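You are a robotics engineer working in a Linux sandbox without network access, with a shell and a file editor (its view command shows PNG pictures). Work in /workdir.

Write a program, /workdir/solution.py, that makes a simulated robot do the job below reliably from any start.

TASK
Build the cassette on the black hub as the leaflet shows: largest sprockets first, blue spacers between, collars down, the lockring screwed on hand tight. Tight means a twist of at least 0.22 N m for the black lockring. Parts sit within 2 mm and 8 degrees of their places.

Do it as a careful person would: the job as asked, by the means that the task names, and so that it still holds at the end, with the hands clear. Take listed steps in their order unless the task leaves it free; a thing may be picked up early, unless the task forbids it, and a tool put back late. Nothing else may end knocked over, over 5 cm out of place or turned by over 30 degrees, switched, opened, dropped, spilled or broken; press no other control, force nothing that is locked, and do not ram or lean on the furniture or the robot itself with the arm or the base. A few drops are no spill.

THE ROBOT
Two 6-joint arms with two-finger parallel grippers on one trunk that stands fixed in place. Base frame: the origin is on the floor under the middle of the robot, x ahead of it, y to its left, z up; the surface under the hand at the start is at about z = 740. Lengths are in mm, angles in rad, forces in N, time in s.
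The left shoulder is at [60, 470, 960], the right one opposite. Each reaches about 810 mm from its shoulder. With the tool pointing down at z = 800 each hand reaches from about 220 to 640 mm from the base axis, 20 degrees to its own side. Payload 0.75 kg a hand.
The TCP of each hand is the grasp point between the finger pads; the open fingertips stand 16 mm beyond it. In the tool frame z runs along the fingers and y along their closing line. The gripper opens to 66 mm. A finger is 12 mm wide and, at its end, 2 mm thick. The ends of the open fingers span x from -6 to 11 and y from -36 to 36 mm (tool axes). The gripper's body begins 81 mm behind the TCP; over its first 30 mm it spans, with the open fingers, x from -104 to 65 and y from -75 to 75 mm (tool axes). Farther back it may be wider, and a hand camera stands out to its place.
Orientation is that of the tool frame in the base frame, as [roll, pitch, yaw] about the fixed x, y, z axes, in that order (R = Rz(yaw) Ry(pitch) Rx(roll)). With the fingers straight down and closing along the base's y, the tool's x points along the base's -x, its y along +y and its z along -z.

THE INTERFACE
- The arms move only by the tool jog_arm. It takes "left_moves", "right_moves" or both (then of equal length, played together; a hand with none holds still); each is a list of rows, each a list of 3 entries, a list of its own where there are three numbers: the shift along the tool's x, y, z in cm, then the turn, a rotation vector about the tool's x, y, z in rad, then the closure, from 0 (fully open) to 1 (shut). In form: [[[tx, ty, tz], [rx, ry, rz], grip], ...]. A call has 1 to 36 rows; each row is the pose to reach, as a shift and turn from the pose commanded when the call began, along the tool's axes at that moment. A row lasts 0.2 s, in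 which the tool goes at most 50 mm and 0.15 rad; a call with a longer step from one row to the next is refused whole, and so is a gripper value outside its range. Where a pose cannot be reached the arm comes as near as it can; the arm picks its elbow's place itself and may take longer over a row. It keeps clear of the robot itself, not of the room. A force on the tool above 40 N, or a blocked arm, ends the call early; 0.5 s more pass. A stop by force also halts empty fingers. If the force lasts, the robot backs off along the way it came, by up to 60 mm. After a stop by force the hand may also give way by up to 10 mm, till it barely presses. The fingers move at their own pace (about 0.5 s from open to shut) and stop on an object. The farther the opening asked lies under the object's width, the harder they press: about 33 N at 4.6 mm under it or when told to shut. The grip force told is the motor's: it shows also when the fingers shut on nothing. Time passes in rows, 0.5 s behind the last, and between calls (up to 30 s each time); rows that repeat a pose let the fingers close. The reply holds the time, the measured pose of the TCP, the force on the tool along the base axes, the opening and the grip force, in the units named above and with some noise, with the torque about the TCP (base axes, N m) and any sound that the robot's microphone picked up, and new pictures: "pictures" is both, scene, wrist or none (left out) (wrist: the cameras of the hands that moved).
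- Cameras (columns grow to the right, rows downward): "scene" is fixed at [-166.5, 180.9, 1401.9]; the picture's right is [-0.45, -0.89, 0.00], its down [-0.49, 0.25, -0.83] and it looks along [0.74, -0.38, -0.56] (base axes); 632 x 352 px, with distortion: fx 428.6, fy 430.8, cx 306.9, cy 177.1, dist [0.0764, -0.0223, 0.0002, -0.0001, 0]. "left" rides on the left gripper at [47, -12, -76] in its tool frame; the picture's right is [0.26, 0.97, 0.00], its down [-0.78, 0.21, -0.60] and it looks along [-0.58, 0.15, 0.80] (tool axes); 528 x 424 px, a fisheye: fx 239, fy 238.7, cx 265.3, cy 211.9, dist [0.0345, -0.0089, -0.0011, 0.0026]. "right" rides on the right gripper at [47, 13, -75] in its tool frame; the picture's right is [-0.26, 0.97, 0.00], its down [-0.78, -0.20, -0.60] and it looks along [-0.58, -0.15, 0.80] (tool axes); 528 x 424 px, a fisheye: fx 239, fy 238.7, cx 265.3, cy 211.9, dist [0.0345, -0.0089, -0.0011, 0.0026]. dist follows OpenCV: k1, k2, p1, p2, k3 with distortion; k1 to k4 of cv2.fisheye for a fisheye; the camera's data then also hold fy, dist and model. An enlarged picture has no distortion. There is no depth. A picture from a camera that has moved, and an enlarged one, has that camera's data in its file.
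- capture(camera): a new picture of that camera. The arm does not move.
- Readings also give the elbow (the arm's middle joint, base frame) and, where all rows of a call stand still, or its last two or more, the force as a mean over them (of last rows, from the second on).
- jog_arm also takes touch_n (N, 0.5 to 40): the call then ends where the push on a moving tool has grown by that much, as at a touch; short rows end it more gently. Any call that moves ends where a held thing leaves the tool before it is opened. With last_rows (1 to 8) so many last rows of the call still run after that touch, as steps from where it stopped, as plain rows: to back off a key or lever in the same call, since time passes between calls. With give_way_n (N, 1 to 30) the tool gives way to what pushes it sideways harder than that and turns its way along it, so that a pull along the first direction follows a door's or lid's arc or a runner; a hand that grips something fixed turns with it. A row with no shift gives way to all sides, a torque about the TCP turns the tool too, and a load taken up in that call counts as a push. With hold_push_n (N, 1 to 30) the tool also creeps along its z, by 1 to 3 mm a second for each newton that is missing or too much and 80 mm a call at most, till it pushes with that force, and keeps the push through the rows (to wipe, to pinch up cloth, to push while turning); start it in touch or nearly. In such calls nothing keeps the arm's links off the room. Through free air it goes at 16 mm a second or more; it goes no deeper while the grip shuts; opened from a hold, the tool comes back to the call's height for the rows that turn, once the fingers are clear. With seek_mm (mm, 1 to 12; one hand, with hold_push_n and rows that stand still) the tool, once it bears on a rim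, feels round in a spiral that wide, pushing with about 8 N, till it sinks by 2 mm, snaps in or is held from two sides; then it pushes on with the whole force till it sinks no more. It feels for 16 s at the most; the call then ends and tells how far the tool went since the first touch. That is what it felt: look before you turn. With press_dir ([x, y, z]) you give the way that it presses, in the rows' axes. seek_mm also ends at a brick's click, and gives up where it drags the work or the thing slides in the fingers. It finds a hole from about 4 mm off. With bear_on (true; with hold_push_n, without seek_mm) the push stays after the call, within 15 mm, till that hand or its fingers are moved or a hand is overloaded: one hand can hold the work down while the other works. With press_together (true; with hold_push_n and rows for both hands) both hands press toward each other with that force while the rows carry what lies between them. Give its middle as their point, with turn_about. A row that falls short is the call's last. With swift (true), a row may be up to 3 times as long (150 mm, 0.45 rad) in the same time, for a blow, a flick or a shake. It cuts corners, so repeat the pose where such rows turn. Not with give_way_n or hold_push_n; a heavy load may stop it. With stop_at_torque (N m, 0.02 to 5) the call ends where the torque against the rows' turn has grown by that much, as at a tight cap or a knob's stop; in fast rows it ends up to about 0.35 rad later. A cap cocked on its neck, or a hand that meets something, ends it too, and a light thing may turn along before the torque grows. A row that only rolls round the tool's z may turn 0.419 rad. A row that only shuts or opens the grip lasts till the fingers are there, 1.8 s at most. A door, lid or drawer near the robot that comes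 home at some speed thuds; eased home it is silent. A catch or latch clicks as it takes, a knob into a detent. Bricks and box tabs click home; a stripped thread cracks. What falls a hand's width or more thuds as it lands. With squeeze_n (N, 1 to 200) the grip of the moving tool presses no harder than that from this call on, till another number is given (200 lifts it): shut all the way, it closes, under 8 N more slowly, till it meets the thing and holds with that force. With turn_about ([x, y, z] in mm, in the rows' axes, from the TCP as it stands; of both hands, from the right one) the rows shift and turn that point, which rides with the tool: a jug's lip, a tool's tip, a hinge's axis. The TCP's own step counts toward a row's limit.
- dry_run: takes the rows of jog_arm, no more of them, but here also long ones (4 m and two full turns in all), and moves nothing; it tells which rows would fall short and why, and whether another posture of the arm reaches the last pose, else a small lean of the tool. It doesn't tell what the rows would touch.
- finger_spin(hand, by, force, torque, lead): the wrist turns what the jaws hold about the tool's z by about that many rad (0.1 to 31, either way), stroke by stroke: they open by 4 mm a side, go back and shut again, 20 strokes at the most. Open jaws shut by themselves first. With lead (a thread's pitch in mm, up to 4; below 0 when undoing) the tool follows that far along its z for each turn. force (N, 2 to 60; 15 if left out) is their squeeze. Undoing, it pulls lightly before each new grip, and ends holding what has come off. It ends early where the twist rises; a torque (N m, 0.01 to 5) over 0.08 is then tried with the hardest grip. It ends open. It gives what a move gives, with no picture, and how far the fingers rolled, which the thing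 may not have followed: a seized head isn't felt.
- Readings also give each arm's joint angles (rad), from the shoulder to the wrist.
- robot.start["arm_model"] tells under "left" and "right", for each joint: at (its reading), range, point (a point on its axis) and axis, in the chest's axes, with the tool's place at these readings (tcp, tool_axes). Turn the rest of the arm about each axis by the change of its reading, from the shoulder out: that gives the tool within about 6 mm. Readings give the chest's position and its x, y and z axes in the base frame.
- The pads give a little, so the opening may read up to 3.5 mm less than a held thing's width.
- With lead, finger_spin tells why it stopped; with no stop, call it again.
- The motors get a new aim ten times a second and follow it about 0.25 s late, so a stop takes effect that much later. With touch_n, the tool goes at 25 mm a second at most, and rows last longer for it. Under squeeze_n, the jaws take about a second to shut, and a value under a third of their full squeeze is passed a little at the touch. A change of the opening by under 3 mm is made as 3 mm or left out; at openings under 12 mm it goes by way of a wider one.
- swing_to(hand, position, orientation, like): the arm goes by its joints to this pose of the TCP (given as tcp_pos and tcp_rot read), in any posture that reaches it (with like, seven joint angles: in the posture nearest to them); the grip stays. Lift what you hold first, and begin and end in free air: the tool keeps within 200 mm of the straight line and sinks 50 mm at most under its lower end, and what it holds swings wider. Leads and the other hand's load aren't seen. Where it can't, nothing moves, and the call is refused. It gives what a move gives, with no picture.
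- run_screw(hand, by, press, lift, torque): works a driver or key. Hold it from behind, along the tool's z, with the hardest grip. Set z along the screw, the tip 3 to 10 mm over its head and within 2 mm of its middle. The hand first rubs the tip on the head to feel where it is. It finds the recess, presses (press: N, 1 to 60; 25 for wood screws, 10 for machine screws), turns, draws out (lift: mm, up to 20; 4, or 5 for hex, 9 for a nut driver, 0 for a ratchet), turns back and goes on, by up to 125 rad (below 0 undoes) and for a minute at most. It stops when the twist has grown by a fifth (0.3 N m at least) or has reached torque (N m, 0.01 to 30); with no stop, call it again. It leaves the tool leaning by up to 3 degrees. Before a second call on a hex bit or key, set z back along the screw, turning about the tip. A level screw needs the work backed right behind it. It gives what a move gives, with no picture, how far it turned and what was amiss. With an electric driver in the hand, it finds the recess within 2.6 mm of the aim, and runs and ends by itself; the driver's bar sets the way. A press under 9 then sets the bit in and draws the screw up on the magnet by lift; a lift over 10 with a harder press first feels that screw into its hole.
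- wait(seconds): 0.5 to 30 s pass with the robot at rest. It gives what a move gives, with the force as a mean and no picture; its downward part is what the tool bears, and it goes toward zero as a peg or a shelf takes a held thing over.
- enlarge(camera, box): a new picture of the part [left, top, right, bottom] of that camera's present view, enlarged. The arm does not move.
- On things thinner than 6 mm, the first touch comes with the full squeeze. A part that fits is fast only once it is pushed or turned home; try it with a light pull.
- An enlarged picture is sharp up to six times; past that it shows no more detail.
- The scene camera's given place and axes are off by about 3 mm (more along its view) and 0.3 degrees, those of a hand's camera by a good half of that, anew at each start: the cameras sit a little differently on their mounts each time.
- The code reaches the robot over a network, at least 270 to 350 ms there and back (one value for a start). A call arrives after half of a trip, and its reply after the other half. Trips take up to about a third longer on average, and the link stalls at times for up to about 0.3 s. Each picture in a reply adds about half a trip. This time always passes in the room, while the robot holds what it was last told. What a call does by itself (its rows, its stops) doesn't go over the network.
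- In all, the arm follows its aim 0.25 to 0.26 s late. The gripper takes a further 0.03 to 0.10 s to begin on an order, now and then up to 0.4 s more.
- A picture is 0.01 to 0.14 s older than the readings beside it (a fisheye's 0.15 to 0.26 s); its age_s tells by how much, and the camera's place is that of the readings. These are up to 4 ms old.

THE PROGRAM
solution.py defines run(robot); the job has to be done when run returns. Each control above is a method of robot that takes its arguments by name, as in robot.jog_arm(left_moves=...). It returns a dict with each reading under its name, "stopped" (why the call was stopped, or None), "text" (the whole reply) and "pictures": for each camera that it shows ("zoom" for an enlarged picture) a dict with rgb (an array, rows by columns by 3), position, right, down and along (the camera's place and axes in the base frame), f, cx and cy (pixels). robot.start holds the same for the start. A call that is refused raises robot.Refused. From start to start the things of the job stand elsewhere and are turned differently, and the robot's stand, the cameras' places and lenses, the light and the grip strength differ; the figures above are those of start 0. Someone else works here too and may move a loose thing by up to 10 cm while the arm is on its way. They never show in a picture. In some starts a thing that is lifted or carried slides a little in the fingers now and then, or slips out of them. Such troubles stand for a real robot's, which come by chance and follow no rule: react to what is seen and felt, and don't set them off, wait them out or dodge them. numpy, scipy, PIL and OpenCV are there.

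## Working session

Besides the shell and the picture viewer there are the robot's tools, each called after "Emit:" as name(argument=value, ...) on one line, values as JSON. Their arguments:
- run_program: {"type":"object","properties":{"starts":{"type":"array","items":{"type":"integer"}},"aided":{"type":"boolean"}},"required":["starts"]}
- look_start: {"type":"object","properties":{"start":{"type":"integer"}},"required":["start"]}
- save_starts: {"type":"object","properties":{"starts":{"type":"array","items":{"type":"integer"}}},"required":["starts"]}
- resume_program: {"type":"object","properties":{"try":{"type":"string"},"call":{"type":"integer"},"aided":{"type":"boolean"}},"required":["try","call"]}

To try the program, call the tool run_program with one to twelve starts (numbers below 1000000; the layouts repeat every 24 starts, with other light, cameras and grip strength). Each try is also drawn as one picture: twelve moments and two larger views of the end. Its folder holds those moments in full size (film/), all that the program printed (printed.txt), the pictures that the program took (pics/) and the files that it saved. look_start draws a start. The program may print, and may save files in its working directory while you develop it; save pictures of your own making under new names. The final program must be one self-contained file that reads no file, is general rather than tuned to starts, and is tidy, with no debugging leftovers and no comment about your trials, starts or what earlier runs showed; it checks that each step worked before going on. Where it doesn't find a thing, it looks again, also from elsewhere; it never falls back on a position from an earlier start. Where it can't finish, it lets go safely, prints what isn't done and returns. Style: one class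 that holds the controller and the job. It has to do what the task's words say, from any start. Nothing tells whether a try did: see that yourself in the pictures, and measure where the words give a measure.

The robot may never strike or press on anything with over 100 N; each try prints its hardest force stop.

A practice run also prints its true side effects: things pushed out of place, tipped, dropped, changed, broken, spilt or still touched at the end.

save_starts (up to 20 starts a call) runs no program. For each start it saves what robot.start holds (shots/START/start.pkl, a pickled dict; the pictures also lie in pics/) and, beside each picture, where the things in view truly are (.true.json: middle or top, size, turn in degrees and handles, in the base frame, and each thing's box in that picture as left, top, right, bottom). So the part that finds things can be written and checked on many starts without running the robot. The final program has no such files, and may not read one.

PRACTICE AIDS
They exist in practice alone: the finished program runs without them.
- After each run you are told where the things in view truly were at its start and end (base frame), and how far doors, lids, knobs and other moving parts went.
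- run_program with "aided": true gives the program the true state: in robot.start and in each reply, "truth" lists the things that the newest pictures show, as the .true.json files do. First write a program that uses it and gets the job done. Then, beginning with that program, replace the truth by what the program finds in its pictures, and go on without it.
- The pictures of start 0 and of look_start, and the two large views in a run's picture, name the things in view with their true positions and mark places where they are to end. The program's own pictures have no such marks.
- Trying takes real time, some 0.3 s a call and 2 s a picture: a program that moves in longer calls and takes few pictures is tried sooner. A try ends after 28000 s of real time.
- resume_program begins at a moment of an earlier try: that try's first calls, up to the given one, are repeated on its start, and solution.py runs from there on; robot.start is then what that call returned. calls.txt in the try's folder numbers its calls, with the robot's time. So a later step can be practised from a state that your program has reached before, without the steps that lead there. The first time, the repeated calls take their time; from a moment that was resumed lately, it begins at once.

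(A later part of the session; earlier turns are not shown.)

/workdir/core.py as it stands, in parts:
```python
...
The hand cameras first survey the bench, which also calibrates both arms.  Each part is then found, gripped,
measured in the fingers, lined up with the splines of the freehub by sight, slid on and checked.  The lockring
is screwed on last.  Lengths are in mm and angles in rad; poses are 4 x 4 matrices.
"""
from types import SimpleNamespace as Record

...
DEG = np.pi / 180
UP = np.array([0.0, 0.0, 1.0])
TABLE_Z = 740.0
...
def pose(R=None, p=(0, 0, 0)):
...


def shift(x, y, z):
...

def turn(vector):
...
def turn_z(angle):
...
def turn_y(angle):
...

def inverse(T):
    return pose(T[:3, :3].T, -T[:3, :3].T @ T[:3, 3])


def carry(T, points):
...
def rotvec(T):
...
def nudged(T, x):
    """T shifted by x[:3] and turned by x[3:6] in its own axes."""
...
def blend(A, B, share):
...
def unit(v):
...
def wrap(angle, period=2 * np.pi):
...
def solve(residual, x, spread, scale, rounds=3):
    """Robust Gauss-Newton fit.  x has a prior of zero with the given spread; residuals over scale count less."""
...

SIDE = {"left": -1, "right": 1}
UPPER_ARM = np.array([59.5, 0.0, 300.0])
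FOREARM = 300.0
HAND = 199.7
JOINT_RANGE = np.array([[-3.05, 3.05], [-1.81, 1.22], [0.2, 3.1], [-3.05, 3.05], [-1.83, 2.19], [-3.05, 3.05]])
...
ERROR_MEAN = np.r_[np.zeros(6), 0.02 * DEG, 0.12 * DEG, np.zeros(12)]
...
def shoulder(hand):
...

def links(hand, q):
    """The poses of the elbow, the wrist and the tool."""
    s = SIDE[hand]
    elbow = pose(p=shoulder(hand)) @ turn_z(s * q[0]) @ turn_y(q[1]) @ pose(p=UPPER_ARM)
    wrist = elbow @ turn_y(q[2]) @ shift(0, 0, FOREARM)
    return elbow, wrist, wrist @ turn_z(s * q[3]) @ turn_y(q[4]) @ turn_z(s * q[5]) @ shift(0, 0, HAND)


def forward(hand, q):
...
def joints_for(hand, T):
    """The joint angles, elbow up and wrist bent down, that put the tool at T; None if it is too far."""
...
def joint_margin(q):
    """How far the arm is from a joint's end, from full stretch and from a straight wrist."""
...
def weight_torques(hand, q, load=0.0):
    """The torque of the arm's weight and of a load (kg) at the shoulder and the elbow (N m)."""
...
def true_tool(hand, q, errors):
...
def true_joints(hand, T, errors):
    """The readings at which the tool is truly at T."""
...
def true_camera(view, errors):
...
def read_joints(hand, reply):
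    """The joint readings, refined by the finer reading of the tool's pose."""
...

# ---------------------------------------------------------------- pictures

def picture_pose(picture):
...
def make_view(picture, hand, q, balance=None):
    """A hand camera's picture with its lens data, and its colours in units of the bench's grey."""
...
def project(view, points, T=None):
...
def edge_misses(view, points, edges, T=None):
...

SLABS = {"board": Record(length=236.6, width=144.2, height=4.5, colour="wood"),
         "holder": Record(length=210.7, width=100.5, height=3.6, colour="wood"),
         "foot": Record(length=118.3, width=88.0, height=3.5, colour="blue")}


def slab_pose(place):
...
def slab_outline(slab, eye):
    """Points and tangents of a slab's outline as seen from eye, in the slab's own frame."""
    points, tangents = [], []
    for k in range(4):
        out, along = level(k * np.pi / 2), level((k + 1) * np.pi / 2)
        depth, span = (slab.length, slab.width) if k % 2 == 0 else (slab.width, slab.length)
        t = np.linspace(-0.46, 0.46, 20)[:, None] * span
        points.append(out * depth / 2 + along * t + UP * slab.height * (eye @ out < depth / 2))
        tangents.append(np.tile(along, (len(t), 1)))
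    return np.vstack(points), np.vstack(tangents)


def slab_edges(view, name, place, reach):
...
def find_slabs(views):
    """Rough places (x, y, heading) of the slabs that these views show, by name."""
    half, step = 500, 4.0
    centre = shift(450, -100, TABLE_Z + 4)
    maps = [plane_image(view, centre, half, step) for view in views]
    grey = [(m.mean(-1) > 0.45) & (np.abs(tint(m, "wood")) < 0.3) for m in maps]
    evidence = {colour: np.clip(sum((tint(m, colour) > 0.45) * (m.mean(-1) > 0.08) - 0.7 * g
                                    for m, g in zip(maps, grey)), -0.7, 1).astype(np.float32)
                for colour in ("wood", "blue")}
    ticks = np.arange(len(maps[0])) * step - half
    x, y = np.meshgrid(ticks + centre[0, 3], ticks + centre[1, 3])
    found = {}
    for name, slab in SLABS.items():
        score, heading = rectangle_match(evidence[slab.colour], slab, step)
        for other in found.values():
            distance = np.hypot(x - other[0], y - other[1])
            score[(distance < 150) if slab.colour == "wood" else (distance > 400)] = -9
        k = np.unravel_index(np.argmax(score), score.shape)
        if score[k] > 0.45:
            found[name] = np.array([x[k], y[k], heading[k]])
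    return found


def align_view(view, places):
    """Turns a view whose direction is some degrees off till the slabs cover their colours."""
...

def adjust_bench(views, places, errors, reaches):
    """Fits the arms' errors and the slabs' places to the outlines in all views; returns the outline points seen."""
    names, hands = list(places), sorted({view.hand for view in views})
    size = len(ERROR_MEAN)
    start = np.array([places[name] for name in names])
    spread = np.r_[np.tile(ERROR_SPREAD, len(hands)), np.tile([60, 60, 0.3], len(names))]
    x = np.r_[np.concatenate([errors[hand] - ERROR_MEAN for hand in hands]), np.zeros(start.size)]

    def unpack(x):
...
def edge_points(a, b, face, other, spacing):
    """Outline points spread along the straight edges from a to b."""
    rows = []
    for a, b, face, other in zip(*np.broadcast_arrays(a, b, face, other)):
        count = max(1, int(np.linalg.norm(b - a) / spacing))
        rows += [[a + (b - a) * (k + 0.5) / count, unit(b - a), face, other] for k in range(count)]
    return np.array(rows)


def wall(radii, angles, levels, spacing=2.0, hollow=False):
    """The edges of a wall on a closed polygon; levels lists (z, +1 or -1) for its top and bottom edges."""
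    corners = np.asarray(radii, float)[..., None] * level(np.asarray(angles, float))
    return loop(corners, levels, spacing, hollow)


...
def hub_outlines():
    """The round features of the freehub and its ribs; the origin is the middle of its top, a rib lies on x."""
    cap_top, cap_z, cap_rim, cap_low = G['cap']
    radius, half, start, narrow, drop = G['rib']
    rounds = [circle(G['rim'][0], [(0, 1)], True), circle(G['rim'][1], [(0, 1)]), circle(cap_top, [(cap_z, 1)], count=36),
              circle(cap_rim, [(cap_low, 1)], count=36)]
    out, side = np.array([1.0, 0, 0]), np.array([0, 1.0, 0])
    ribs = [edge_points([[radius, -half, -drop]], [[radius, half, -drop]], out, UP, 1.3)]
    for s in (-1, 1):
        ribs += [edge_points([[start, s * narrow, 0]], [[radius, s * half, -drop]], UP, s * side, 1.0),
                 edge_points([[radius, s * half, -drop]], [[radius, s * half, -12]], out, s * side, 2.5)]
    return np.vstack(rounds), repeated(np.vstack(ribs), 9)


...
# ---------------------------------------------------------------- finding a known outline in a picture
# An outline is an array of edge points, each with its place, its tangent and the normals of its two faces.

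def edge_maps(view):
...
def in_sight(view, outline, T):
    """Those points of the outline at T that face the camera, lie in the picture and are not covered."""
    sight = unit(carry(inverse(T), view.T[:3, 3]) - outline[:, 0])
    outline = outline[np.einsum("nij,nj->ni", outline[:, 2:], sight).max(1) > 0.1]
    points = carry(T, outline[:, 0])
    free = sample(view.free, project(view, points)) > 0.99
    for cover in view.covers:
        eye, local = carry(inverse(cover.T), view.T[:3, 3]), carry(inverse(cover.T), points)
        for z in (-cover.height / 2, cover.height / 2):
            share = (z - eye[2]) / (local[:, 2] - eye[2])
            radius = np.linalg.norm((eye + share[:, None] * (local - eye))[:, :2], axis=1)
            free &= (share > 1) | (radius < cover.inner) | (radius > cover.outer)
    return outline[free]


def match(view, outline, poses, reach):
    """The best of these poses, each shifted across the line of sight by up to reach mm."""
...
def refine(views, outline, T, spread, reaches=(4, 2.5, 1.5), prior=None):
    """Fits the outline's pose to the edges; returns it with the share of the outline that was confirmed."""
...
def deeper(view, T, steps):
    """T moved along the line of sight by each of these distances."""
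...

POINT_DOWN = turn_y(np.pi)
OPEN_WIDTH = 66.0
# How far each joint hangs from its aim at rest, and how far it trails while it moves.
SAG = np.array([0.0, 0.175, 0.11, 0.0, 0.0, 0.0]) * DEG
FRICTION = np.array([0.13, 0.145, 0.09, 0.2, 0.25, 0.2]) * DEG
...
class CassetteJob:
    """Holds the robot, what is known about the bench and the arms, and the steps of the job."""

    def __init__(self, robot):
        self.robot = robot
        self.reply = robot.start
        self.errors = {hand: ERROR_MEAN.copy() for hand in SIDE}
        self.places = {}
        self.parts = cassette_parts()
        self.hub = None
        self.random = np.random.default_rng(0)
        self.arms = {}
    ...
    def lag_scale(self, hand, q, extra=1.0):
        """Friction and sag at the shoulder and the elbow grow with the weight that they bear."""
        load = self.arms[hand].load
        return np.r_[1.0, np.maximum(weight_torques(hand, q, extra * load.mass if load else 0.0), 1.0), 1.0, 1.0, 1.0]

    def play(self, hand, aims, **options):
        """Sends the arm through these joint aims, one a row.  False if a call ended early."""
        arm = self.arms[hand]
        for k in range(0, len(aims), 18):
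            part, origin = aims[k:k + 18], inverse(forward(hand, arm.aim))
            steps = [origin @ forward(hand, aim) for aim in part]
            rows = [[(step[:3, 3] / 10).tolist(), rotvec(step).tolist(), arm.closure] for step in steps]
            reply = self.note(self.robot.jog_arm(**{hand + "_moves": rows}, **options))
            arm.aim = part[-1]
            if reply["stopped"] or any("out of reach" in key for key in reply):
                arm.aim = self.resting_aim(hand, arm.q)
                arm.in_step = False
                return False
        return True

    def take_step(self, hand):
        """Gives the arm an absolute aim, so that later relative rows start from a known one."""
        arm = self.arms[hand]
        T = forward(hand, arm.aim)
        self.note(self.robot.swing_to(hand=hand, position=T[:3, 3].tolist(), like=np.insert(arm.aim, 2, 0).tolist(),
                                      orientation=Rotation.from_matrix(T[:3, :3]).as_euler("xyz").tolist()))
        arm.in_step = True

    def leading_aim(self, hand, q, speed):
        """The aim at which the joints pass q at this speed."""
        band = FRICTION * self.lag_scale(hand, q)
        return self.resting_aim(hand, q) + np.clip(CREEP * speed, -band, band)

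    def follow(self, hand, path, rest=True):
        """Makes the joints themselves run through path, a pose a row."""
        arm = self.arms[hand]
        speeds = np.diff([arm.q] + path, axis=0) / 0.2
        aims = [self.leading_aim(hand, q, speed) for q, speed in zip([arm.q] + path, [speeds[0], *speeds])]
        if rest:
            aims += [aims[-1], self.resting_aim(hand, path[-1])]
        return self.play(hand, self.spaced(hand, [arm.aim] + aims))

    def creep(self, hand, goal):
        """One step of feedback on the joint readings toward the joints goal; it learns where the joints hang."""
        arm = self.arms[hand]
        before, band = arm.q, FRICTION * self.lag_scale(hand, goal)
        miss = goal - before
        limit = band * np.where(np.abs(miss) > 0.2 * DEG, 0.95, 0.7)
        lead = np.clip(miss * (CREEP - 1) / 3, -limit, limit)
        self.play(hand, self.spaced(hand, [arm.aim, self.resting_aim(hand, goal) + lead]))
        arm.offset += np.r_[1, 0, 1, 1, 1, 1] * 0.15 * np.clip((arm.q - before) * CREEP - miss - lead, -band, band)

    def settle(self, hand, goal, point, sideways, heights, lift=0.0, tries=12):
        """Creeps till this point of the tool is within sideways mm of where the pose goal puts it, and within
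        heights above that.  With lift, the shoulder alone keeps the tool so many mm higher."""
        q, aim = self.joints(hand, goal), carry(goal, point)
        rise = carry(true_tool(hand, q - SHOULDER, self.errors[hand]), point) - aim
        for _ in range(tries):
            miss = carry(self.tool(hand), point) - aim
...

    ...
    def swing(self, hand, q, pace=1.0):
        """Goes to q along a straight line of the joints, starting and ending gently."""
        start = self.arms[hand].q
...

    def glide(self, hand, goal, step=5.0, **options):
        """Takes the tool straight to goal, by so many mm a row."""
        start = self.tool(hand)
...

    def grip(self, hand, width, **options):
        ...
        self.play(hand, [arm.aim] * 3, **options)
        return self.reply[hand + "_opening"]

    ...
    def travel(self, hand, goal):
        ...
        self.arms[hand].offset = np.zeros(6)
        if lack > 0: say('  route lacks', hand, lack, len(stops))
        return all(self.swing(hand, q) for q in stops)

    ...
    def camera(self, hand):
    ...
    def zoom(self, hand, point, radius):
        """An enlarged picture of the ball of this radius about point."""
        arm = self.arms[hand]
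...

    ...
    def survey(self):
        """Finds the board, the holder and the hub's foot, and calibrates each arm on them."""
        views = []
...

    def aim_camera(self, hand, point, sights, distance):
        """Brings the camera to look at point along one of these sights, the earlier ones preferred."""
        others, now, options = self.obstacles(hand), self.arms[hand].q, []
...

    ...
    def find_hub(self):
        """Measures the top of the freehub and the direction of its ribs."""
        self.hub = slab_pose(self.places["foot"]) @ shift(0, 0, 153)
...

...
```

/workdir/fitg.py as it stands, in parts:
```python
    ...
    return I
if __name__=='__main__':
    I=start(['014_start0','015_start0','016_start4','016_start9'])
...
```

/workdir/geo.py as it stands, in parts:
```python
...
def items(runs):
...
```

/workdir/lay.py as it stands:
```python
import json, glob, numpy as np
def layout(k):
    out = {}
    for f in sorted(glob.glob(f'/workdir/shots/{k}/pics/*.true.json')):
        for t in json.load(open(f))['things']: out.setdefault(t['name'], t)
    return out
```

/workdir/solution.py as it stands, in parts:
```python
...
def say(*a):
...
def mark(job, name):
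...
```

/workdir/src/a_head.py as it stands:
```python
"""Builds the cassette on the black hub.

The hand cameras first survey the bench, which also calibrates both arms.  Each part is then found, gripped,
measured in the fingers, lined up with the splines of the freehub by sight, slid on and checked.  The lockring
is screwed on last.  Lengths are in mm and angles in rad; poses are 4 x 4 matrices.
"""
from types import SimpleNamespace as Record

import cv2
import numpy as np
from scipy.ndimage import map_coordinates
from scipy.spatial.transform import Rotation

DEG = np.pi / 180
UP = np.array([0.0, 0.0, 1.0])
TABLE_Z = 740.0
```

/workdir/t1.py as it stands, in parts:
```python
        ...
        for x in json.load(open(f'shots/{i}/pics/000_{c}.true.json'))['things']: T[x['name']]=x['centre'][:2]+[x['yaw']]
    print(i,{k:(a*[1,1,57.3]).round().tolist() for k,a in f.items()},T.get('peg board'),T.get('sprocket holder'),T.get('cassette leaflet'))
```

View /workdir/v/m.png

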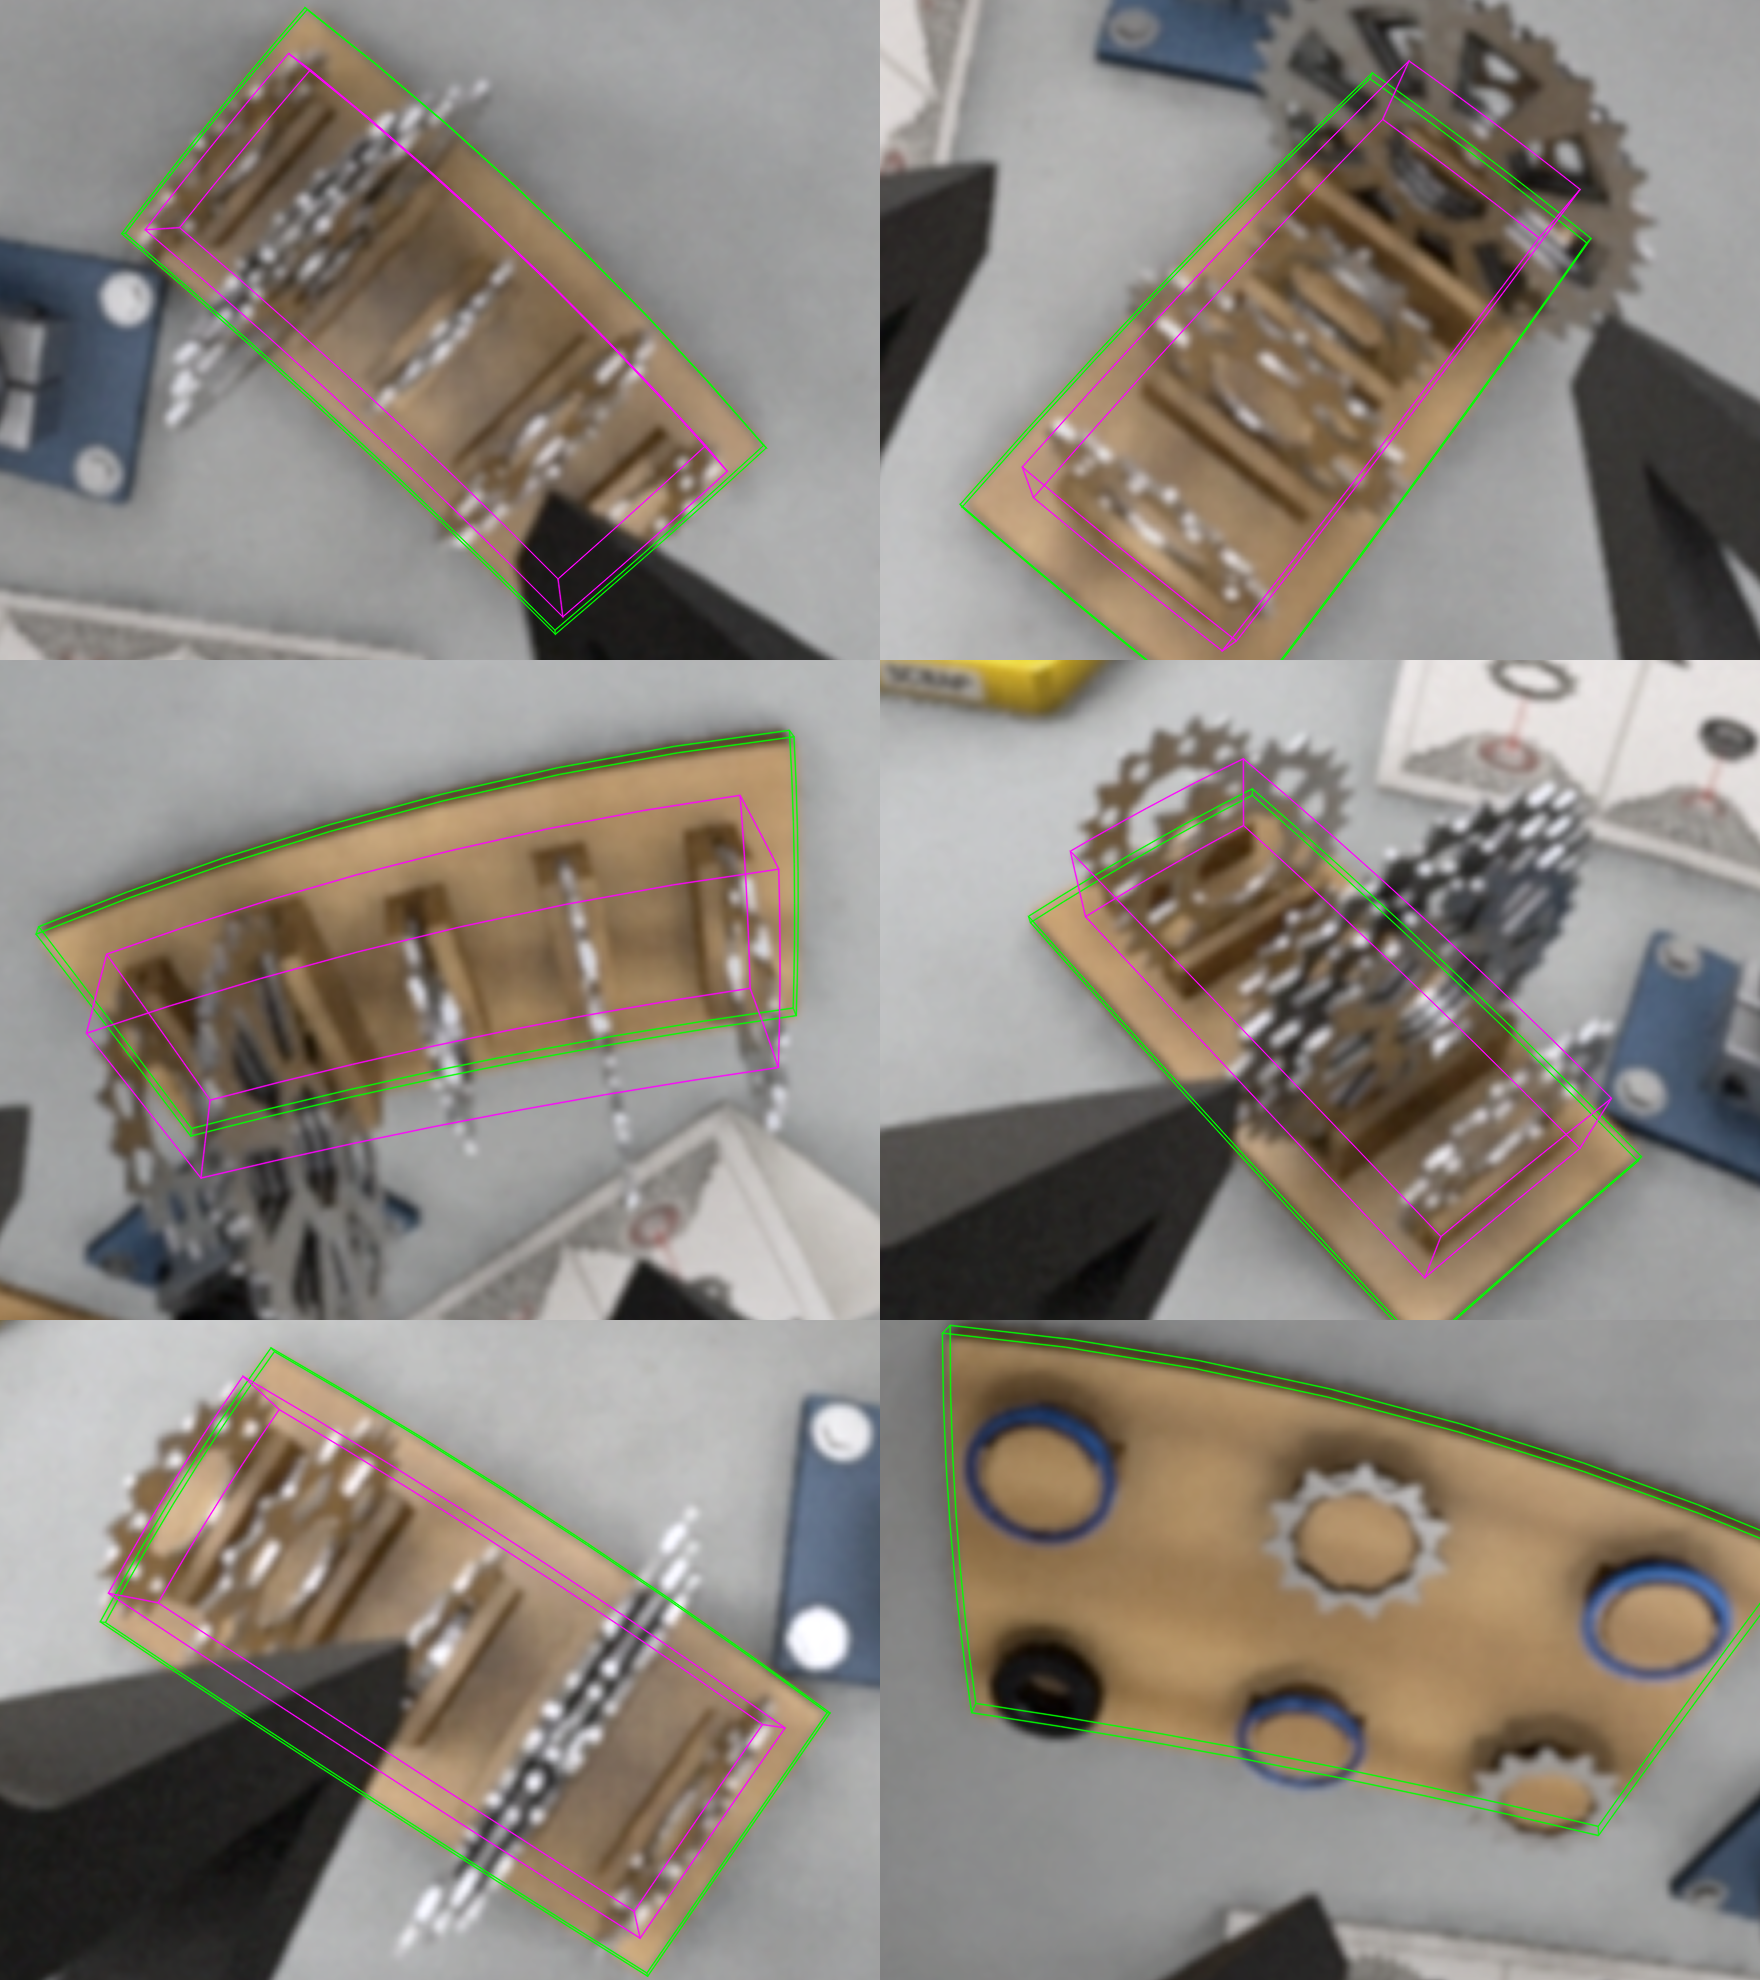

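```bash
cd /workdir && cp -r src src_old && cat > build.py <<'E'
import glob,sys
parts=sorted(glob.glob('/workdir/src/[a-y]_*.py'))
core=''.join(open(p).read() for p in parts)
open('/workdir/core.py','w').write(core+'\n\ndef say(*a): pass\ndef keep(*a, **k): pass\ndef mark(*a): pass\n')
if sys.argv[1:]==['final']:
    open('/workdir/solution.py','w').write(''.join(l for l in core.splitlines(True) if not l.rstrip().endswith('# dev')))
elif len(sys.argv)>1:
    open('/workdir/solution.py','w').write(core+''.join(open(p).read() for p in sys.argv[1:]))
E
python3 - <<'E'
s=open('src/d_bench.py').read()
s=s.replace('''SLABS = {"board": Record(length=236.6, width=144.2, height=4.5, colour="wood"),
         "holder": Record(length=210.7, width=100.5, height=3.6, colour="wood"),
         "foot": Record(length=118.3, width=88.0, height=3.5, colour="blue")}
''','''SLABS = {"board": Record(length=236.6, width=144.2, height=7.5, colour="wood"),
         "holder": Record(length=210.7, width=100.5, height=6.6, colour="wood"),
         "foot": Record(length=118.3, width=88.0, height=6.5, colour="blue")}
SHADED_EDGE = 3.0  # the lowest millimetres of a slab's side are too dark to show its colour
''')
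s=s.replace("UP * slab.height * (eye @ out < depth / 2))","UP * (slab.height if eye @ out < depth / 2 else SHADED_EDGE))")
s=s.replace("TABLE_Z + 4)","TABLE_Z + 7)")
open('src/d_bench.py','w').write(s)
E
cat > src/e_parts.py <<'E'


# ---------------------------------------------------------------- the parts, in the leaflet's order

HUB_HEIGHT = 157.0
SPLINE_LENGTH = 35.0
PLATE = 1.8


def pitch_radius(teeth):
    return 6.35 / np.sin(np.pi / teeth)


def standing(name, teeth, height, slot, grip, release):
    """A sprocket in the holder, taken by its faces; grip is the fingertips' distance from its middle."""
    radius = pitch_radius(teeth) + 1.4
    return Record(name=name, kind="sprocket", teeth=teeth, radius=radius, height=height, bore=16.2, grip=grip,
                  release=release, hand="left", slab="holder", home=shift(slot, 0, 9.5 + radius) @ turn_y(np.pi / 2))


def lying(name, kind, teeth, peg):
    """A part on the peg board, taken by its rim."""
    radius, height, bore, level = {"spacer": (20.75, 2.52, 18.0, 23.3), "lockring": (19.5, 14.0, 11.0, 17.0),
                                   "sprocket": (pitch_radius(max(teeth, 11)) + 1.4, 4.3, 16.2, 24.1)}[kind]
    return Record(name=name, kind=kind, teeth=teeth, radius=radius, height=height, bore=bore, grip=radius - 7,
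                  release=None, hand="right", slab="board", home=shift(*peg, level))


def cassette_parts():
    """A part's frame lies in its middle, with z toward the lockring.  Levels count from the top of the freehub:
    bottom is that of the seated part's underside, release that at which the fingers can go no deeper."""
    parts = [standing("sprocket cluster", 30, 10.44, 41, 28, -33.5),
             lying("first spacer", "spacer", 0, (-85, -42)),
             standing("21-tooth sprocket", 21, PLATE, -40, 27, -9.5),
             lying("second spacer", "spacer", 0, (0, 42)),
             standing("19-tooth sprocket", 19, PLATE, 80, 26, -8.0),
             lying("third spacer", "spacer", 0, (85, -42)),
             standing("17-tooth sprocket", 17, PLATE, -80, 25, -6.0),
             standing("15-tooth sprocket", 15, 4.3, 0, 23.5, -6.0),
             lying("13-tooth sprocket", "sprocket", 13, (-85, 42)),
             lying("11-tooth sprocket", "sprocket", 11, (0, -42)),
             lying("lockring", "lockring", 0, (85, 42))]
    level = -SPLINE_LENGTH
    for part in parts:
        part.bottom, level = (-2.6 if part.kind == "lockring" else level), level + part.height
        if part.release is None:
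            part.release = part.bottom + (4.0 if part.kind == "spacer" else 0.0)
        part.state, part.pose, part.mass = "home", None, 0.3 if part.teeth == 30 else 0.002 * part.teeth
    return parts


def face_grasps(part):
    """Poses of the tool in the part's frame that pinch it by its faces."""
    middle = (part.height - PLATE) / 2 if part.teeth in (13, 15) else 0.0
    return [turn_z(a * DEG) @ shift(-part.grip - FINGER_END, 0, middle) @ turn_y(np.pi / 2) @ turn_z(side * np.pi / 2)
            for a in range(0, 360, 5) for side in (-1, 1)]


def rim_grasp(part, heading, beyond):
    """The tool across the part's rim, leaning by 14 degrees, its fingertips so far beyond the part's middle."""
    return turn_z(heading) @ POINT_DOWN @ turn_y(-14 * DEG) @ shift(-2, 0, beyond - FINGER_END)


# ---------------------------------------------------------------- room to move

FINGER_END = 16.0
OPEN_WIDTH = 66.0
HAND_BALLS = np.array([[0, y, -85, 22] for y in (-58, -29, 0, 29, 58)]
                      + [[54, 0, -80, 25], [-60, 0, -122, 24], [-95, 0, -117, 30]]
                      + [[-3, 0, z, 38] for z in (-120, -160, -200)], float)
FINGER_TIPS = [len(HAND_BALLS) + k for k in (0, 1, 3, 4)]


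def arm_balls(hand, q, errors, opening):
    """Balls (x, y, z, radius) that cover the forearm, the gripper and the fingers."""
    T = true_tool(hand, q, errors)
    elbow, wrist = links(hand, q)[0][:3, 3], carry(T, (0, 0, -HAND))
    fingers = [[x, side * (opening / 2 + y), z, r] for side in (-1, 1)
               for x, y, z, r in ((2, 1, 11, 6), (0, 6, -8, 13), (0, 14, -40, 26))]
    balls = np.vstack([HAND_BALLS, fingers])
    forearm = [[*(elbow + share * (wrist - elbow)), 38] for share in np.linspace(0, 0.85, 6)]
    return np.vstack([np.c_[carry(T, balls[:, :3]), balls[:, 3]], forearm])


def part_balls(part, T):
    rim = carry(T, (part.radius - 6) * level(np.linspace(0, 2 * np.pi, 20, endpoint=False)))
    return np.c_[rim, np.full(len(rim), max(6, part.height / 2 + 2))]


def bench_boxes(places, parts):
    """Boxes (x, y, heading, half length, half width, top) for the slabs, their pegs and their slots."""
    boxes = [[*places[name], slab.length / 2, slab.width / 2, TABLE_Z + 8] for name, slab in SLABS.items()]
    for part in parts:
        x, y = (slab_pose(places[part.slab]) @ part.home)[:2, 3]
        size = (17, 17, 24) if part.slab == "board" else (12, 36, 38) if part.teeth == 30 else (8, 30, 26)
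        boxes.append([x, y, places[part.slab][2], size[0], size[1], TABLE_Z + size[2]])
    return np.array(boxes)


def clearance(balls, others):
    """The least gap between these balls and the others' balls and boxes, the bench and the leaflet behind."""
    x, y, z, r = balls.T
    gaps = np.linalg.norm(balls[:, None, :3] - others.balls[:, :3], axis=-1) - others.balls[:, 3]
    bx, by, heading, length, width, top = others.boxes.T[:, :, None]
    u, v = ((x - bx) * np.cos(a) + (y - by) * np.sin(a) for a in (heading, heading + np.pi / 2))
    beyond = np.array([np.abs(u) - length, np.abs(v) - width, z - top])
    boxes = np.linalg.norm(np.maximum(beyond, 0), axis=0) + np.minimum(beyond.max(0), 0)
    leaflet = np.maximum.reduce([0.9 * (600 - x) + 0.42 * (z - TABLE_Z), z - 1010, -300 - y])
    return (np.minimum.reduce([gaps.min(1), boxes.min(0), z - TABLE_Z, leaflet]) - r).min()
E
cat > src/e_shape.py <<'E'


# ---------------------------------------------------------------- outlines of the hub and the parts
# An outline is an array of edge points, each with its place, its tangent and the normals of its two faces.

def edge_points(a, b, face, other, spacing):
    """Outline points spread along the straight edges from a to b."""
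    rows = []
    for a, b, face, other in zip(*np.broadcast_arrays(a, b, face, other)):
        count = max(1, int(np.linalg.norm(b - a) / spacing))
        rows += [[a + (b - a) * (k + 0.5) / count, unit(b - a), face, other] for k in range(count)]
    return np.array(rows)


def loop(corners, levels, spacing, hollow):
    """The edges of a wall on a closed polygon; levels lists (z, +1 or -1) for its top and bottom edges."""
    ends = np.roll(corners, -1, 0)
    out = np.cross(unit(ends - corners), -UP if hollow else UP)
    return np.vstack([edge_points(corners + z * UP, ends + z * UP, out, side * UP, spacing) for z, side in levels])


def wall(radii, angles, levels, spacing, hollow=False):
    return loop(np.asarray(radii, float)[..., None] * level(np.asarray(angles, float)), levels, spacing, hollow)


def circle(radius, levels, hollow=False, count=60):
    return wall(radius / np.cos(np.pi / count), np.arange(count) * 2 * np.pi / count, levels, 99, hollow)


def ninefold(outline):
    return np.vstack([outline @ turn_z(k * 40 * DEG)[:3, :3].T for k in range(9)])


def teeth_outline(teeth, levels):
    shares = np.array([0.0, 0.07, 0.14, 0.23, 0.32, 0.41, 0.5])
    heights = np.array([2.0, 2.0, 0.06, -1.37, -2.97, -3.65, -3.78])
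    shares, heights = np.r_[-shares[:0:-1], shares[1:-1]], np.r_[heights[:0:-1], heights[1:-1]]
    angles = (np.arange(teeth)[:, None] + 0.5 + shares).ravel() * 2 * np.pi / teeth
    return wall(np.tile(heights, teeth) + pitch_radius(teeth), angles, levels, 9)


def bore_outline(levels):
    angles = np.arange(9)[:, None] * 40 + np.array([-10.32, 0, 10.32, 10.32, 20, 29.68])
    return wall(np.tile([17.38] * 3 + [16.2] * 3, 9), angles.ravel() * DEG, levels, 1.3, True)


def window_outline(outer, levels):
    angles = np.linspace(7.11, 32.89, 5) * DEG
    return ninefold(wall([outer] * 5 + [24.08] * 5, np.r_[angles, angles[::-1]], levels, 3.5, True))


def hole_outline(centre, radius, levels):
    return ninefold(loop(radius * level(np.arange(12) * np.pi / 6) + (centre, 0, 0), levels, 9, True))


@lru_cache(None)
def part_outlines(kind, teeth, side):
    """The round or nine-fold features of a part, and its teeth, as they show from above (side 1) or below (-1)."""
    def faces(height):
        return [(height / 2, 1), (-height / 2, -1)]

    if kind == "spacer":
        return [np.vstack([circle(18.03, faces(2.7), True), circle(20.4, faces(2.7))])]
    if kind == "lockring":
        rings = [circle(10.98, [(7 * side, side)], True), circle(19.05, [(7, 1), (-0.36, -1)])]
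        return [np.vstack(rings + ([circle(13.5, [(-7, -1)])] if side < 0 else []))]
    if teeth == 30:
        windows = window_outline(39.62 if side > 0 else 51.73, [(5.22 * side, side), ((5.22 - PLATE) * side, -side)])
        rims = [teeth_outline(30, [(PLATE - 5.22, 1), (-5.22, -1)])]
        if side > 0:
            rims += [teeth_outline(27, [(PLATE / 2, 1)]), teeth_outline(24, [(5.22, 1)])]
        return [np.vstack([bore_outline(faces(10.44)), windows]), np.vstack(rims)]
    if teeth <= 15:
        inner = [bore_outline(faces(4.21))] + ([circle(20.38, [(-2.1, -1)])] if side < 0 else [])
        return [np.vstack(inner), teeth_outline(teeth, [(2.1, 1), (2.1 - PLATE, -1)])]
    both = faces(PLATE)
    holes = {21: window_outline(33.54, both), 19: hole_outline(27.26, 5.68, both), 17: hole_outline(25.25, 3.64, both)}
    return [np.vstack([bore_outline(both), holes[teeth]]), teeth_outline(teeth, both)]


@lru_cache(None)
def hub_outlines():
    """The round features of the freehub and its ribs; the origin is the middle of its top, a rib lies on x."""
    rounds = [circle(13.85, [(0, 1)], True), circle(15.3, [(0, 1)]),
              circle(6.99, [(3.02, 1)], count=36), circle(8.47, [(1.44, 1)], count=36)]
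    out, side = np.eye(3)[:2]
    ribs = [edge_points([[17.25, -2.64, -1.25]], [[17.25, 2.64, -1.25]], out, UP, 1.3)]
    for s in (-1, 1):
        corner = [[17.25, s * 2.64, -1.25]]
        ribs += [edge_points([[15.97, s * 1.48, 0]], corner, UP, s * side, 1.0),
                 edge_points(corner, [[17.25, s * 2.64, -12]], out, s * side, 2.5)]
    return np.vstack(rounds), ninefold(np.vstack(ribs))


def finger_corners(T, opening):
    """The corners of each finger; the first four are those of its tip."""
    return [carry(T, [[x, side * (opening / 2 + y), z] for x, y, z in (
        (-3, 0, 16), (7, 0, 16), (-3, 2, 16), (7, 2, 16), (-28, 4, -45), (28, 4, -45), (-28, 28, -42), (28, 28, -42))])
        for side in (-1, 1)]


def mask_fingers(view, fingers):
    free = np.ones(view.rgb.shape[:2], np.float32)
    for corners in fingers:
        if carry(inverse(view.T), corners)[:, 2].min() > 5:
            cv2.fillConvexPoly(free, cv2.convexHull(np.round(project(view, corners)).astype(np.int32)), 0)
    view.free = cv2.erode(free, np.ones((11, 11)), borderValue=0)
    view.covers, view.maps = [], None


def part_cover(part, T):
    """A cover is a pile of flat rings that hides what lies behind it."""
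    levels = (0, 7) if part.kind == "lockring" else (-part.height / 2, part.height / 2)
    return Record(T=T, levels=levels, inner=part.bore - 0.5, outer=part.radius)


def hub_cover(T):
    return Record(T=T, levels=np.arange(0, -SPLINE_LENGTH, -3), inner=0, outer=16.0)
E
python3 - <<'E'
s=open('src/a_head.py').read()
s=s.replace("from types import","from functools import lru_cache\nfrom types import")
open('src/a_head.py','w').write(s)
s=open('src/b_geom.py').read()
s=s.replace('''def inverse(T):''','''POINT_DOWN = turn_y(np.pi)


def inverse(T):''')
s=s.replace('SIDE = {"left": -1, "right": 1}\n','SIDE = {"left": -1, "right": 1}\nOTHER = {"left": "right", "right": "left"}\n')
open('src/b_geom.py','w').write(s)
s=open('src/f_fit.py').read()
s=s.replace("# An outline is an array of edge points, each with its place, its tangent and the normals of its two faces.\n","")
s=s.replace('''        for z in (-cover.height / 2, cover.height / 2):
            share = (z - eye[2]) / (local[:, 2] - eye[2])
            radius = np.linalg.norm((eye + share[:, None] * (local - eye))[:, :2], axis=1)
            free &= (share > 1) | (radius < cover.inner) | (radius > cover.outer)
''','''        share = (np.array(cover.levels)[:, None] - eye[2]) / (local[:, 2] - eye[2])
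        radius = np.linalg.norm((eye + share[..., None] * (local - eye))[..., :2], axis=-1)
        free &= ((share > 1) | (radius < cover.inner) | (radius > cover.outer)).all(0)
''')
s+='''

def find_part(view, part, guesses, reach, twist, spread):
    """The part's pose in this view, within reach mm and twist degrees of one of the guesses, and how well it fits."""
    side = 1 if (view.T[:3, 3] - guesses[0][:3, 3]) @ guesses[0][:3, 2] > 0 else -1
    outlines = part_outlines(part.kind, part.teeth, side)
    whole = np.vstack(outlines)
    twists = np.arange(-twist, twist + 0.1) * DEG if part.teeth else [0]
    if part.teeth and twist >= 20:
        rough = [match(view, outline, [T @ turn_z(a) for T in guesses for a in angles], reach)
                 for outline, angles in ((outlines[0], twists[::2]), (outlines[1], twists[::2] * 9 / part.teeth))]
        guesses = [rough[0] @ turn_z(k * 40 * DEG) for k in range(9)]
        guesses += [rough[1] @ turn_z(k * 2 * np.pi / part.teeth) for k in range(part.teeth)]
        T = match(view, whole, guesses, 1)
        T = match(view, whole, [U @ turn_z(a * DEG) for U in deeper(view, T, range(-4, 5, 2)) for a in (-1, 0, 1)], 1)
    else:
        T = match(view, whole, [T @ turn_z(a) for T in guesses for a in twists], reach)
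    return refine([view], whole, T, np.r_[spread, 0.05 * bool(part.teeth)])
'''
open('src/f_fit.py','w').write(s)
E
```

```text
(no output)
```

```bash
cd /workdir && cat > src/m_job.py <<'E'


# ---------------------------------------------------------------- the robot and the job

# How far each joint hangs from its aim at rest, and how far it trails while it moves.
SAG = np.array([0.0, 0.175, 0.11, 0.0, 0.0, 0.0]) * DEG
FRICTION = np.array([0.13, 0.145, 0.09, 0.2, 0.25, 0.2]) * DEG
# Within its friction a joint creeps toward its aim, with these time constants (s).
CREEP = np.array([4.0, 35.0, 6.0, 4.0, 4.0, 4.0])
SHOULDER = np.array([0, 0.1, 0, 0, 0, 0]) * DEG
GOOD_FIT = 0.25


class CassetteJob:
    """Holds the robot, what is known about the bench and the arms, and the steps of the job.

    A step that goes wrong raises InterruptedError and is tried again; RuntimeError ends the job."""

    def __init__(self, robot):
        self.robot = robot
        self.reply = robot.start
        self.errors = {hand: ERROR_MEAN.copy() for hand in SIDE}
        self.places = {}
        self.parts = cassette_parts()
        self.hub = None
        self.random = np.random.default_rng(0)
        self.arms = {}
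        for hand in SIDE:
            q = read_joints(hand, robot.start)
            mount = inverse(forward(hand, q)) @ picture_pose(robot.start["pictures"][hand])
            self.arms[hand] = Record(q=q, aim=q, offset=np.zeros(6), closure=0.0, load=None, held=None, mount=mount)

    # ------------------------------------------------------------ moving

    def note(self, reply):
        self.reply = reply
        for hand, arm in self.arms.items():
            arm.q = read_joints(hand, reply)
        return reply

    def tool(self, hand):
        return true_tool(hand, self.arms[hand].q, self.errors[hand])

    def joints(self, hand, T):
        q = true_joints(hand, T, self.errors[hand])
        if joint_margin(q) < 0.03:
            raise InterruptedError(f"a pose is out of the {hand} arm's reach")
        return q

    def opening(self, hand):
        return self.reply[hand + "_opening"]

    def lag_scale(self, hand, q, extra=1.0):
        """Friction and sag at the shoulder and the elbow grow with the weight that they bear."""
        load = self.arms[hand].load
        torques = weight_torques(hand, q, extra * load.mass if load else 0.0)
        return np.r_[1.0, np.maximum(torques, 1.0), 1.0, 1.0, 1.0]

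    def resting_aim(self, hand, q):
        return q - SAG * self.lag_scale(hand, q, 1.6) - self.arms[hand].offset

    def leading_aim(self, hand, q, speed):
        """The aim at which the joints pass q at this speed."""
        band = FRICTION * self.lag_scale(hand, q)
        return self.resting_aim(hand, q) + np.clip(CREEP * speed, -band, band)

    def fix_aim(self, hand, aim):
        """Gives the arm an absolute aim, so that later relative rows start from a known one."""
        T = forward(hand, aim)
        self.note(self.robot.swing_to(hand=hand, position=T[:3, 3].tolist(), like=np.insert(aim, 2, 0).tolist(),
                                      orientation=Rotation.from_matrix(T[:3, :3]).as_euler("xyz").tolist()))
        self.arms[hand].aim = aim

    def play(self, hand, aims, **options):
        """Sends the arm through these joint aims, with more put between those too far apart for one row."""
        arm, fine = self.arms[hand], []
        for a, b in zip([arm.aim] + aims, aims):
            step = inverse(forward(hand, a)) @ forward(hand, b)
            count = int(max(np.linalg.norm(step[:3, 3]) / 42, np.linalg.norm(rotvec(step)) / 0.135)) + 1
            fine += [a + (b - a) * (k + 1) / count for k in range(count)]
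        for k in range(0, len(fine), 24):
            steps = [inverse(forward(hand, arm.aim)) @ forward(hand, aim) for aim in fine[k:k + 24]]
            rows = [[(step[:3, 3] / 10).tolist(), rotvec(step).tolist(), arm.closure] for step in steps]
            reply = self.note(self.robot.jog_arm(**{hand + "_moves": rows}, **options))
            arm.aim = fine[k:k + 24][-1]
            trouble = reply["stopped"] or next((key for key in reply if "out of reach" in key), None)
            if trouble:
                self.fix_aim(hand, self.resting_aim(hand, arm.q))
            self.check_loads()
            if trouble:
                raise InterruptedError(trouble)

    def check_loads(self):
        for hand, arm in self.arms.items():
            if arm.load and self.opening(hand) < max(0.25, arm.width - 4):
                part, arm.load = arm.load, None
                part.state, part.pose = "lost", self.tool(hand) @ arm.held
                raise InterruptedError(f"the {part.name} left the fingers")

    def follow(self, hand, path, rest=True):
        """Makes the joints themselves run through path, a pose a row."""
        arm = self.arms[hand]
        speeds = np.diff([arm.q] + path, axis=0) / 0.2
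        aims = [self.leading_aim(hand, q, speed) for q, speed in zip([arm.q] + path, [speeds[0], *speeds])]
        self.play(hand, aims + ([aims[-1], self.resting_aim(hand, path[-1])] if rest else []))

    def swing(self, hand, q):
        """Goes to q along a straight line of the joints, starting and ending gently."""
        start = self.arms[hand].q
        poses = [forward(hand, start + (q - start) * share) for share in np.linspace(0, 1, 9)]
        steps = [inverse(a) @ b for a, b in zip(poses, poses[1:])]
        longest = max(max(np.linalg.norm(s[:3, 3]) / 36, np.linalg.norm(rotvec(s)) / 0.125) for s in steps)
        count = int(max(8 * longest, np.abs(q - start).max() / 0.14)) + 1
        shares = np.cumsum(np.r_[0.3, 0.7, np.ones(count - 1), 0.6, 0.25, 0.08])
        self.follow(hand, [start + (q - start) * share / shares[-1] for share in shares])

    def glide(self, hand, goal, step, rest=True):
        """Takes the tool straight to goal, by so many mm a row."""
        start = self.tool(hand)
        off = inverse(start) @ goal
        count = int(max(np.linalg.norm(off[:3, 3]), 200 * np.linalg.norm(rotvec(off))) / step) + 1
        self.follow(hand, [self.joints(hand, blend(start, goal, (k + 1) / count)) for k in range(count)], rest)

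    def creep(self, hand, goal):
        """One step of feedback on the joint readings toward the joints goal; it learns where the joints hang."""
        arm = self.arms[hand]
        before, band = arm.q, FRICTION * self.lag_scale(hand, goal)
        miss = goal - before
        limit = band * np.where(np.abs(miss) > 0.2 * DEG, 0.95, 0.7)
        lead = np.clip(miss * (CREEP - 1) / 3, -limit, limit)
        self.play(hand, [self.resting_aim(hand, goal) + lead])
        arm.offset += np.r_[1, 0, 1, 1, 1, 1] * 0.15 * np.clip((arm.q - before) * CREEP - miss - lead, -band, band)

    def settle(self, hand, goal, point, sideways, heights, lift=0.0, tries=12):
        """Creeps till this point of the tool is within sideways mm of where the pose goal puts it, and within
        heights above that.  With lift, the shoulder alone keeps the tool so many mm higher."""
        q, aim = self.joints(hand, goal), carry(goal, point)
        rise = carry(true_tool(hand, q - SHOULDER, self.errors[hand]), point) - aim
        for k in range(tries):
            miss = carry(self.tool(hand), point) - aim
            across = np.linalg.norm(miss - rise * miss[2] / rise[2])
            if across < sideways + 0.025 * k and heights[0] < miss[2] < heights[1]:
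                break
            self.creep(hand, q - SHOULDER * lift / rise[2])
        say('    settled', k, across, miss[2])  # dev

    def rest(self, hand):
        self.play(hand, [self.resting_aim(hand, self.arms[hand].q)] * 2)

    def grip(self, hand, width, squeeze=200):
        """Opens or shuts the fingers while the arm rests where it is; returns the opening."""
        arm = self.arms[hand]
        arm.closure = float(np.clip(1 - width / OPEN_WIDTH, 0, 1))
        self.play(hand, [self.resting_aim(hand, arm.q)] * 3, squeeze_n=squeeze)
        return self.opening(hand)

    # ------------------------------------------------------------ keeping clear of things

    def body(self, hand, q):
        """Balls that cover the arm at the joints q, with its load."""
        arm = self.arms[hand]
        balls = arm_balls(hand, q, self.errors[hand], self.opening(hand))
        if not arm.load:
            return balls
        return np.vstack([balls, part_balls(arm.load, true_tool(hand, q, self.errors[hand]) @ arm.held)])

    def obstacles(self, hand, but=(), hub=True):
        """What this hand has to keep clear of: the other arm, the hub, the slabs and the parts."""
        balls = [self.body(OTHER[hand], self.arms[OTHER[hand]].q)]
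        if hub:
            balls.append([[*carry(self.hub, (0, 0, -z)), r] for z, r in ((10, 20), (40, 28), (75, 26), (120, 35))])
        balls += [part_balls(part, part.pose) for part in self.parts if part.name not in but
                  and (part.state in ("home", "found") or part.state == "fitted" and hub)]
        return Record(balls=np.vstack(balls), boxes=bench_boxes(self.places, self.parts))

    def route(self, hand, goal):
        """The stops of the shortest way to the joints goal that keeps clear of things."""
        others, start = self.obstacles(hand), self.arms[hand].q
        ends = [clearance(self.body(hand, q), others) - 3 for q in (start, goal)]

        def shortfall(stops, limit):
            path = [a + (b - a) * share for a, b in zip(stops, stops[1:])
                    for share in np.linspace(0, 1, 4 + int(np.abs(b - a).max() / 0.05))]
            lack = 0.0
            for q in self.random.permutation(path):
                wanted = min(20, ends[0] + 50 * np.abs(q - start).max(), ends[1] + 50 * np.abs(q - goal).max())
                lack = max(lack, wanted - clearance(self.body(hand, q), others))
                if lack > limit:
                    break
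            return lack

        def clear_of(q, up, back):
            return np.clip(q + np.r_[0, -(up + back) / 550, back / 350, 0, 0, 0], *(JOINT_RANGE + (0.1, -0.1)).T)

        moves = [(up, back) for up in (20, 50, 90, 130, 170, 230) for back in (0, 80, 180)]
        middle, park = (start + goal) / 2, self.park_joints(hand)
        vias = [[clear_of(q, *move) for q in via] for move in moves
                for via in ([goal], [start], [middle], [start, goal], [start, middle, goal])]
        vias += [[], [park], [clear_of(start, 80, 0), park, clear_of(goal, 80, 0)]]
        ways = sorted(([start] + via + [goal] for via in vias),
                      key=lambda stops: (0.3 + np.abs(np.diff(stops, axis=0) * (3, 3, 2, 1, 1, 1)).max(1)).sum())
        best, least = ways[0], np.inf
        for stops in ways:
            lack = shortfall(stops, least)
            if lack < least:
                best, least = stops, lack
            if lack <= 0:
                break
        if least > 0: say('  route lacks', hand, least, len(best), np.array(ends))  # dev
        return best[1:]

    def travel(self, hand, goal):
        self.arms[hand].offset = np.zeros(6)
        if np.abs(goal - self.arms[hand].q).max() > 0.03:
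            for q in self.route(hand, goal):
                self.swing(hand, q)

    @staticmethod
    def park_joints(hand):
        return joints_for(hand, shift(300, -420 * SIDE[hand], 1080) @ POINT_DOWN)

    def park(self, hand):
        self.travel(hand, self.park_joints(hand))

    def ease(self, hand, T, others, opening):
        """Up to 1, how comfortably the arm holds the tool at T; below 0 if it cannot."""
        q = true_joints(hand, T, self.errors[hand])
        if joint_margin(q) < 0.15:
            return -1.0
        room = clearance(np.delete(arm_balls(hand, q, self.errors[hand], opening), FINGER_TIPS, 0), others)
        return min(joint_margin(q) / 0.7, room / 15, 1.0) * (1 - 0.05 * (abs(q[3]) + abs(q[5])))

    # ------------------------------------------------------------ looking

    def look(self, hand):
        arm = self.arms[hand]
        arm.lens = make_view(self.robot.capture(camera=hand)["pictures"][hand], hand, arm.q)
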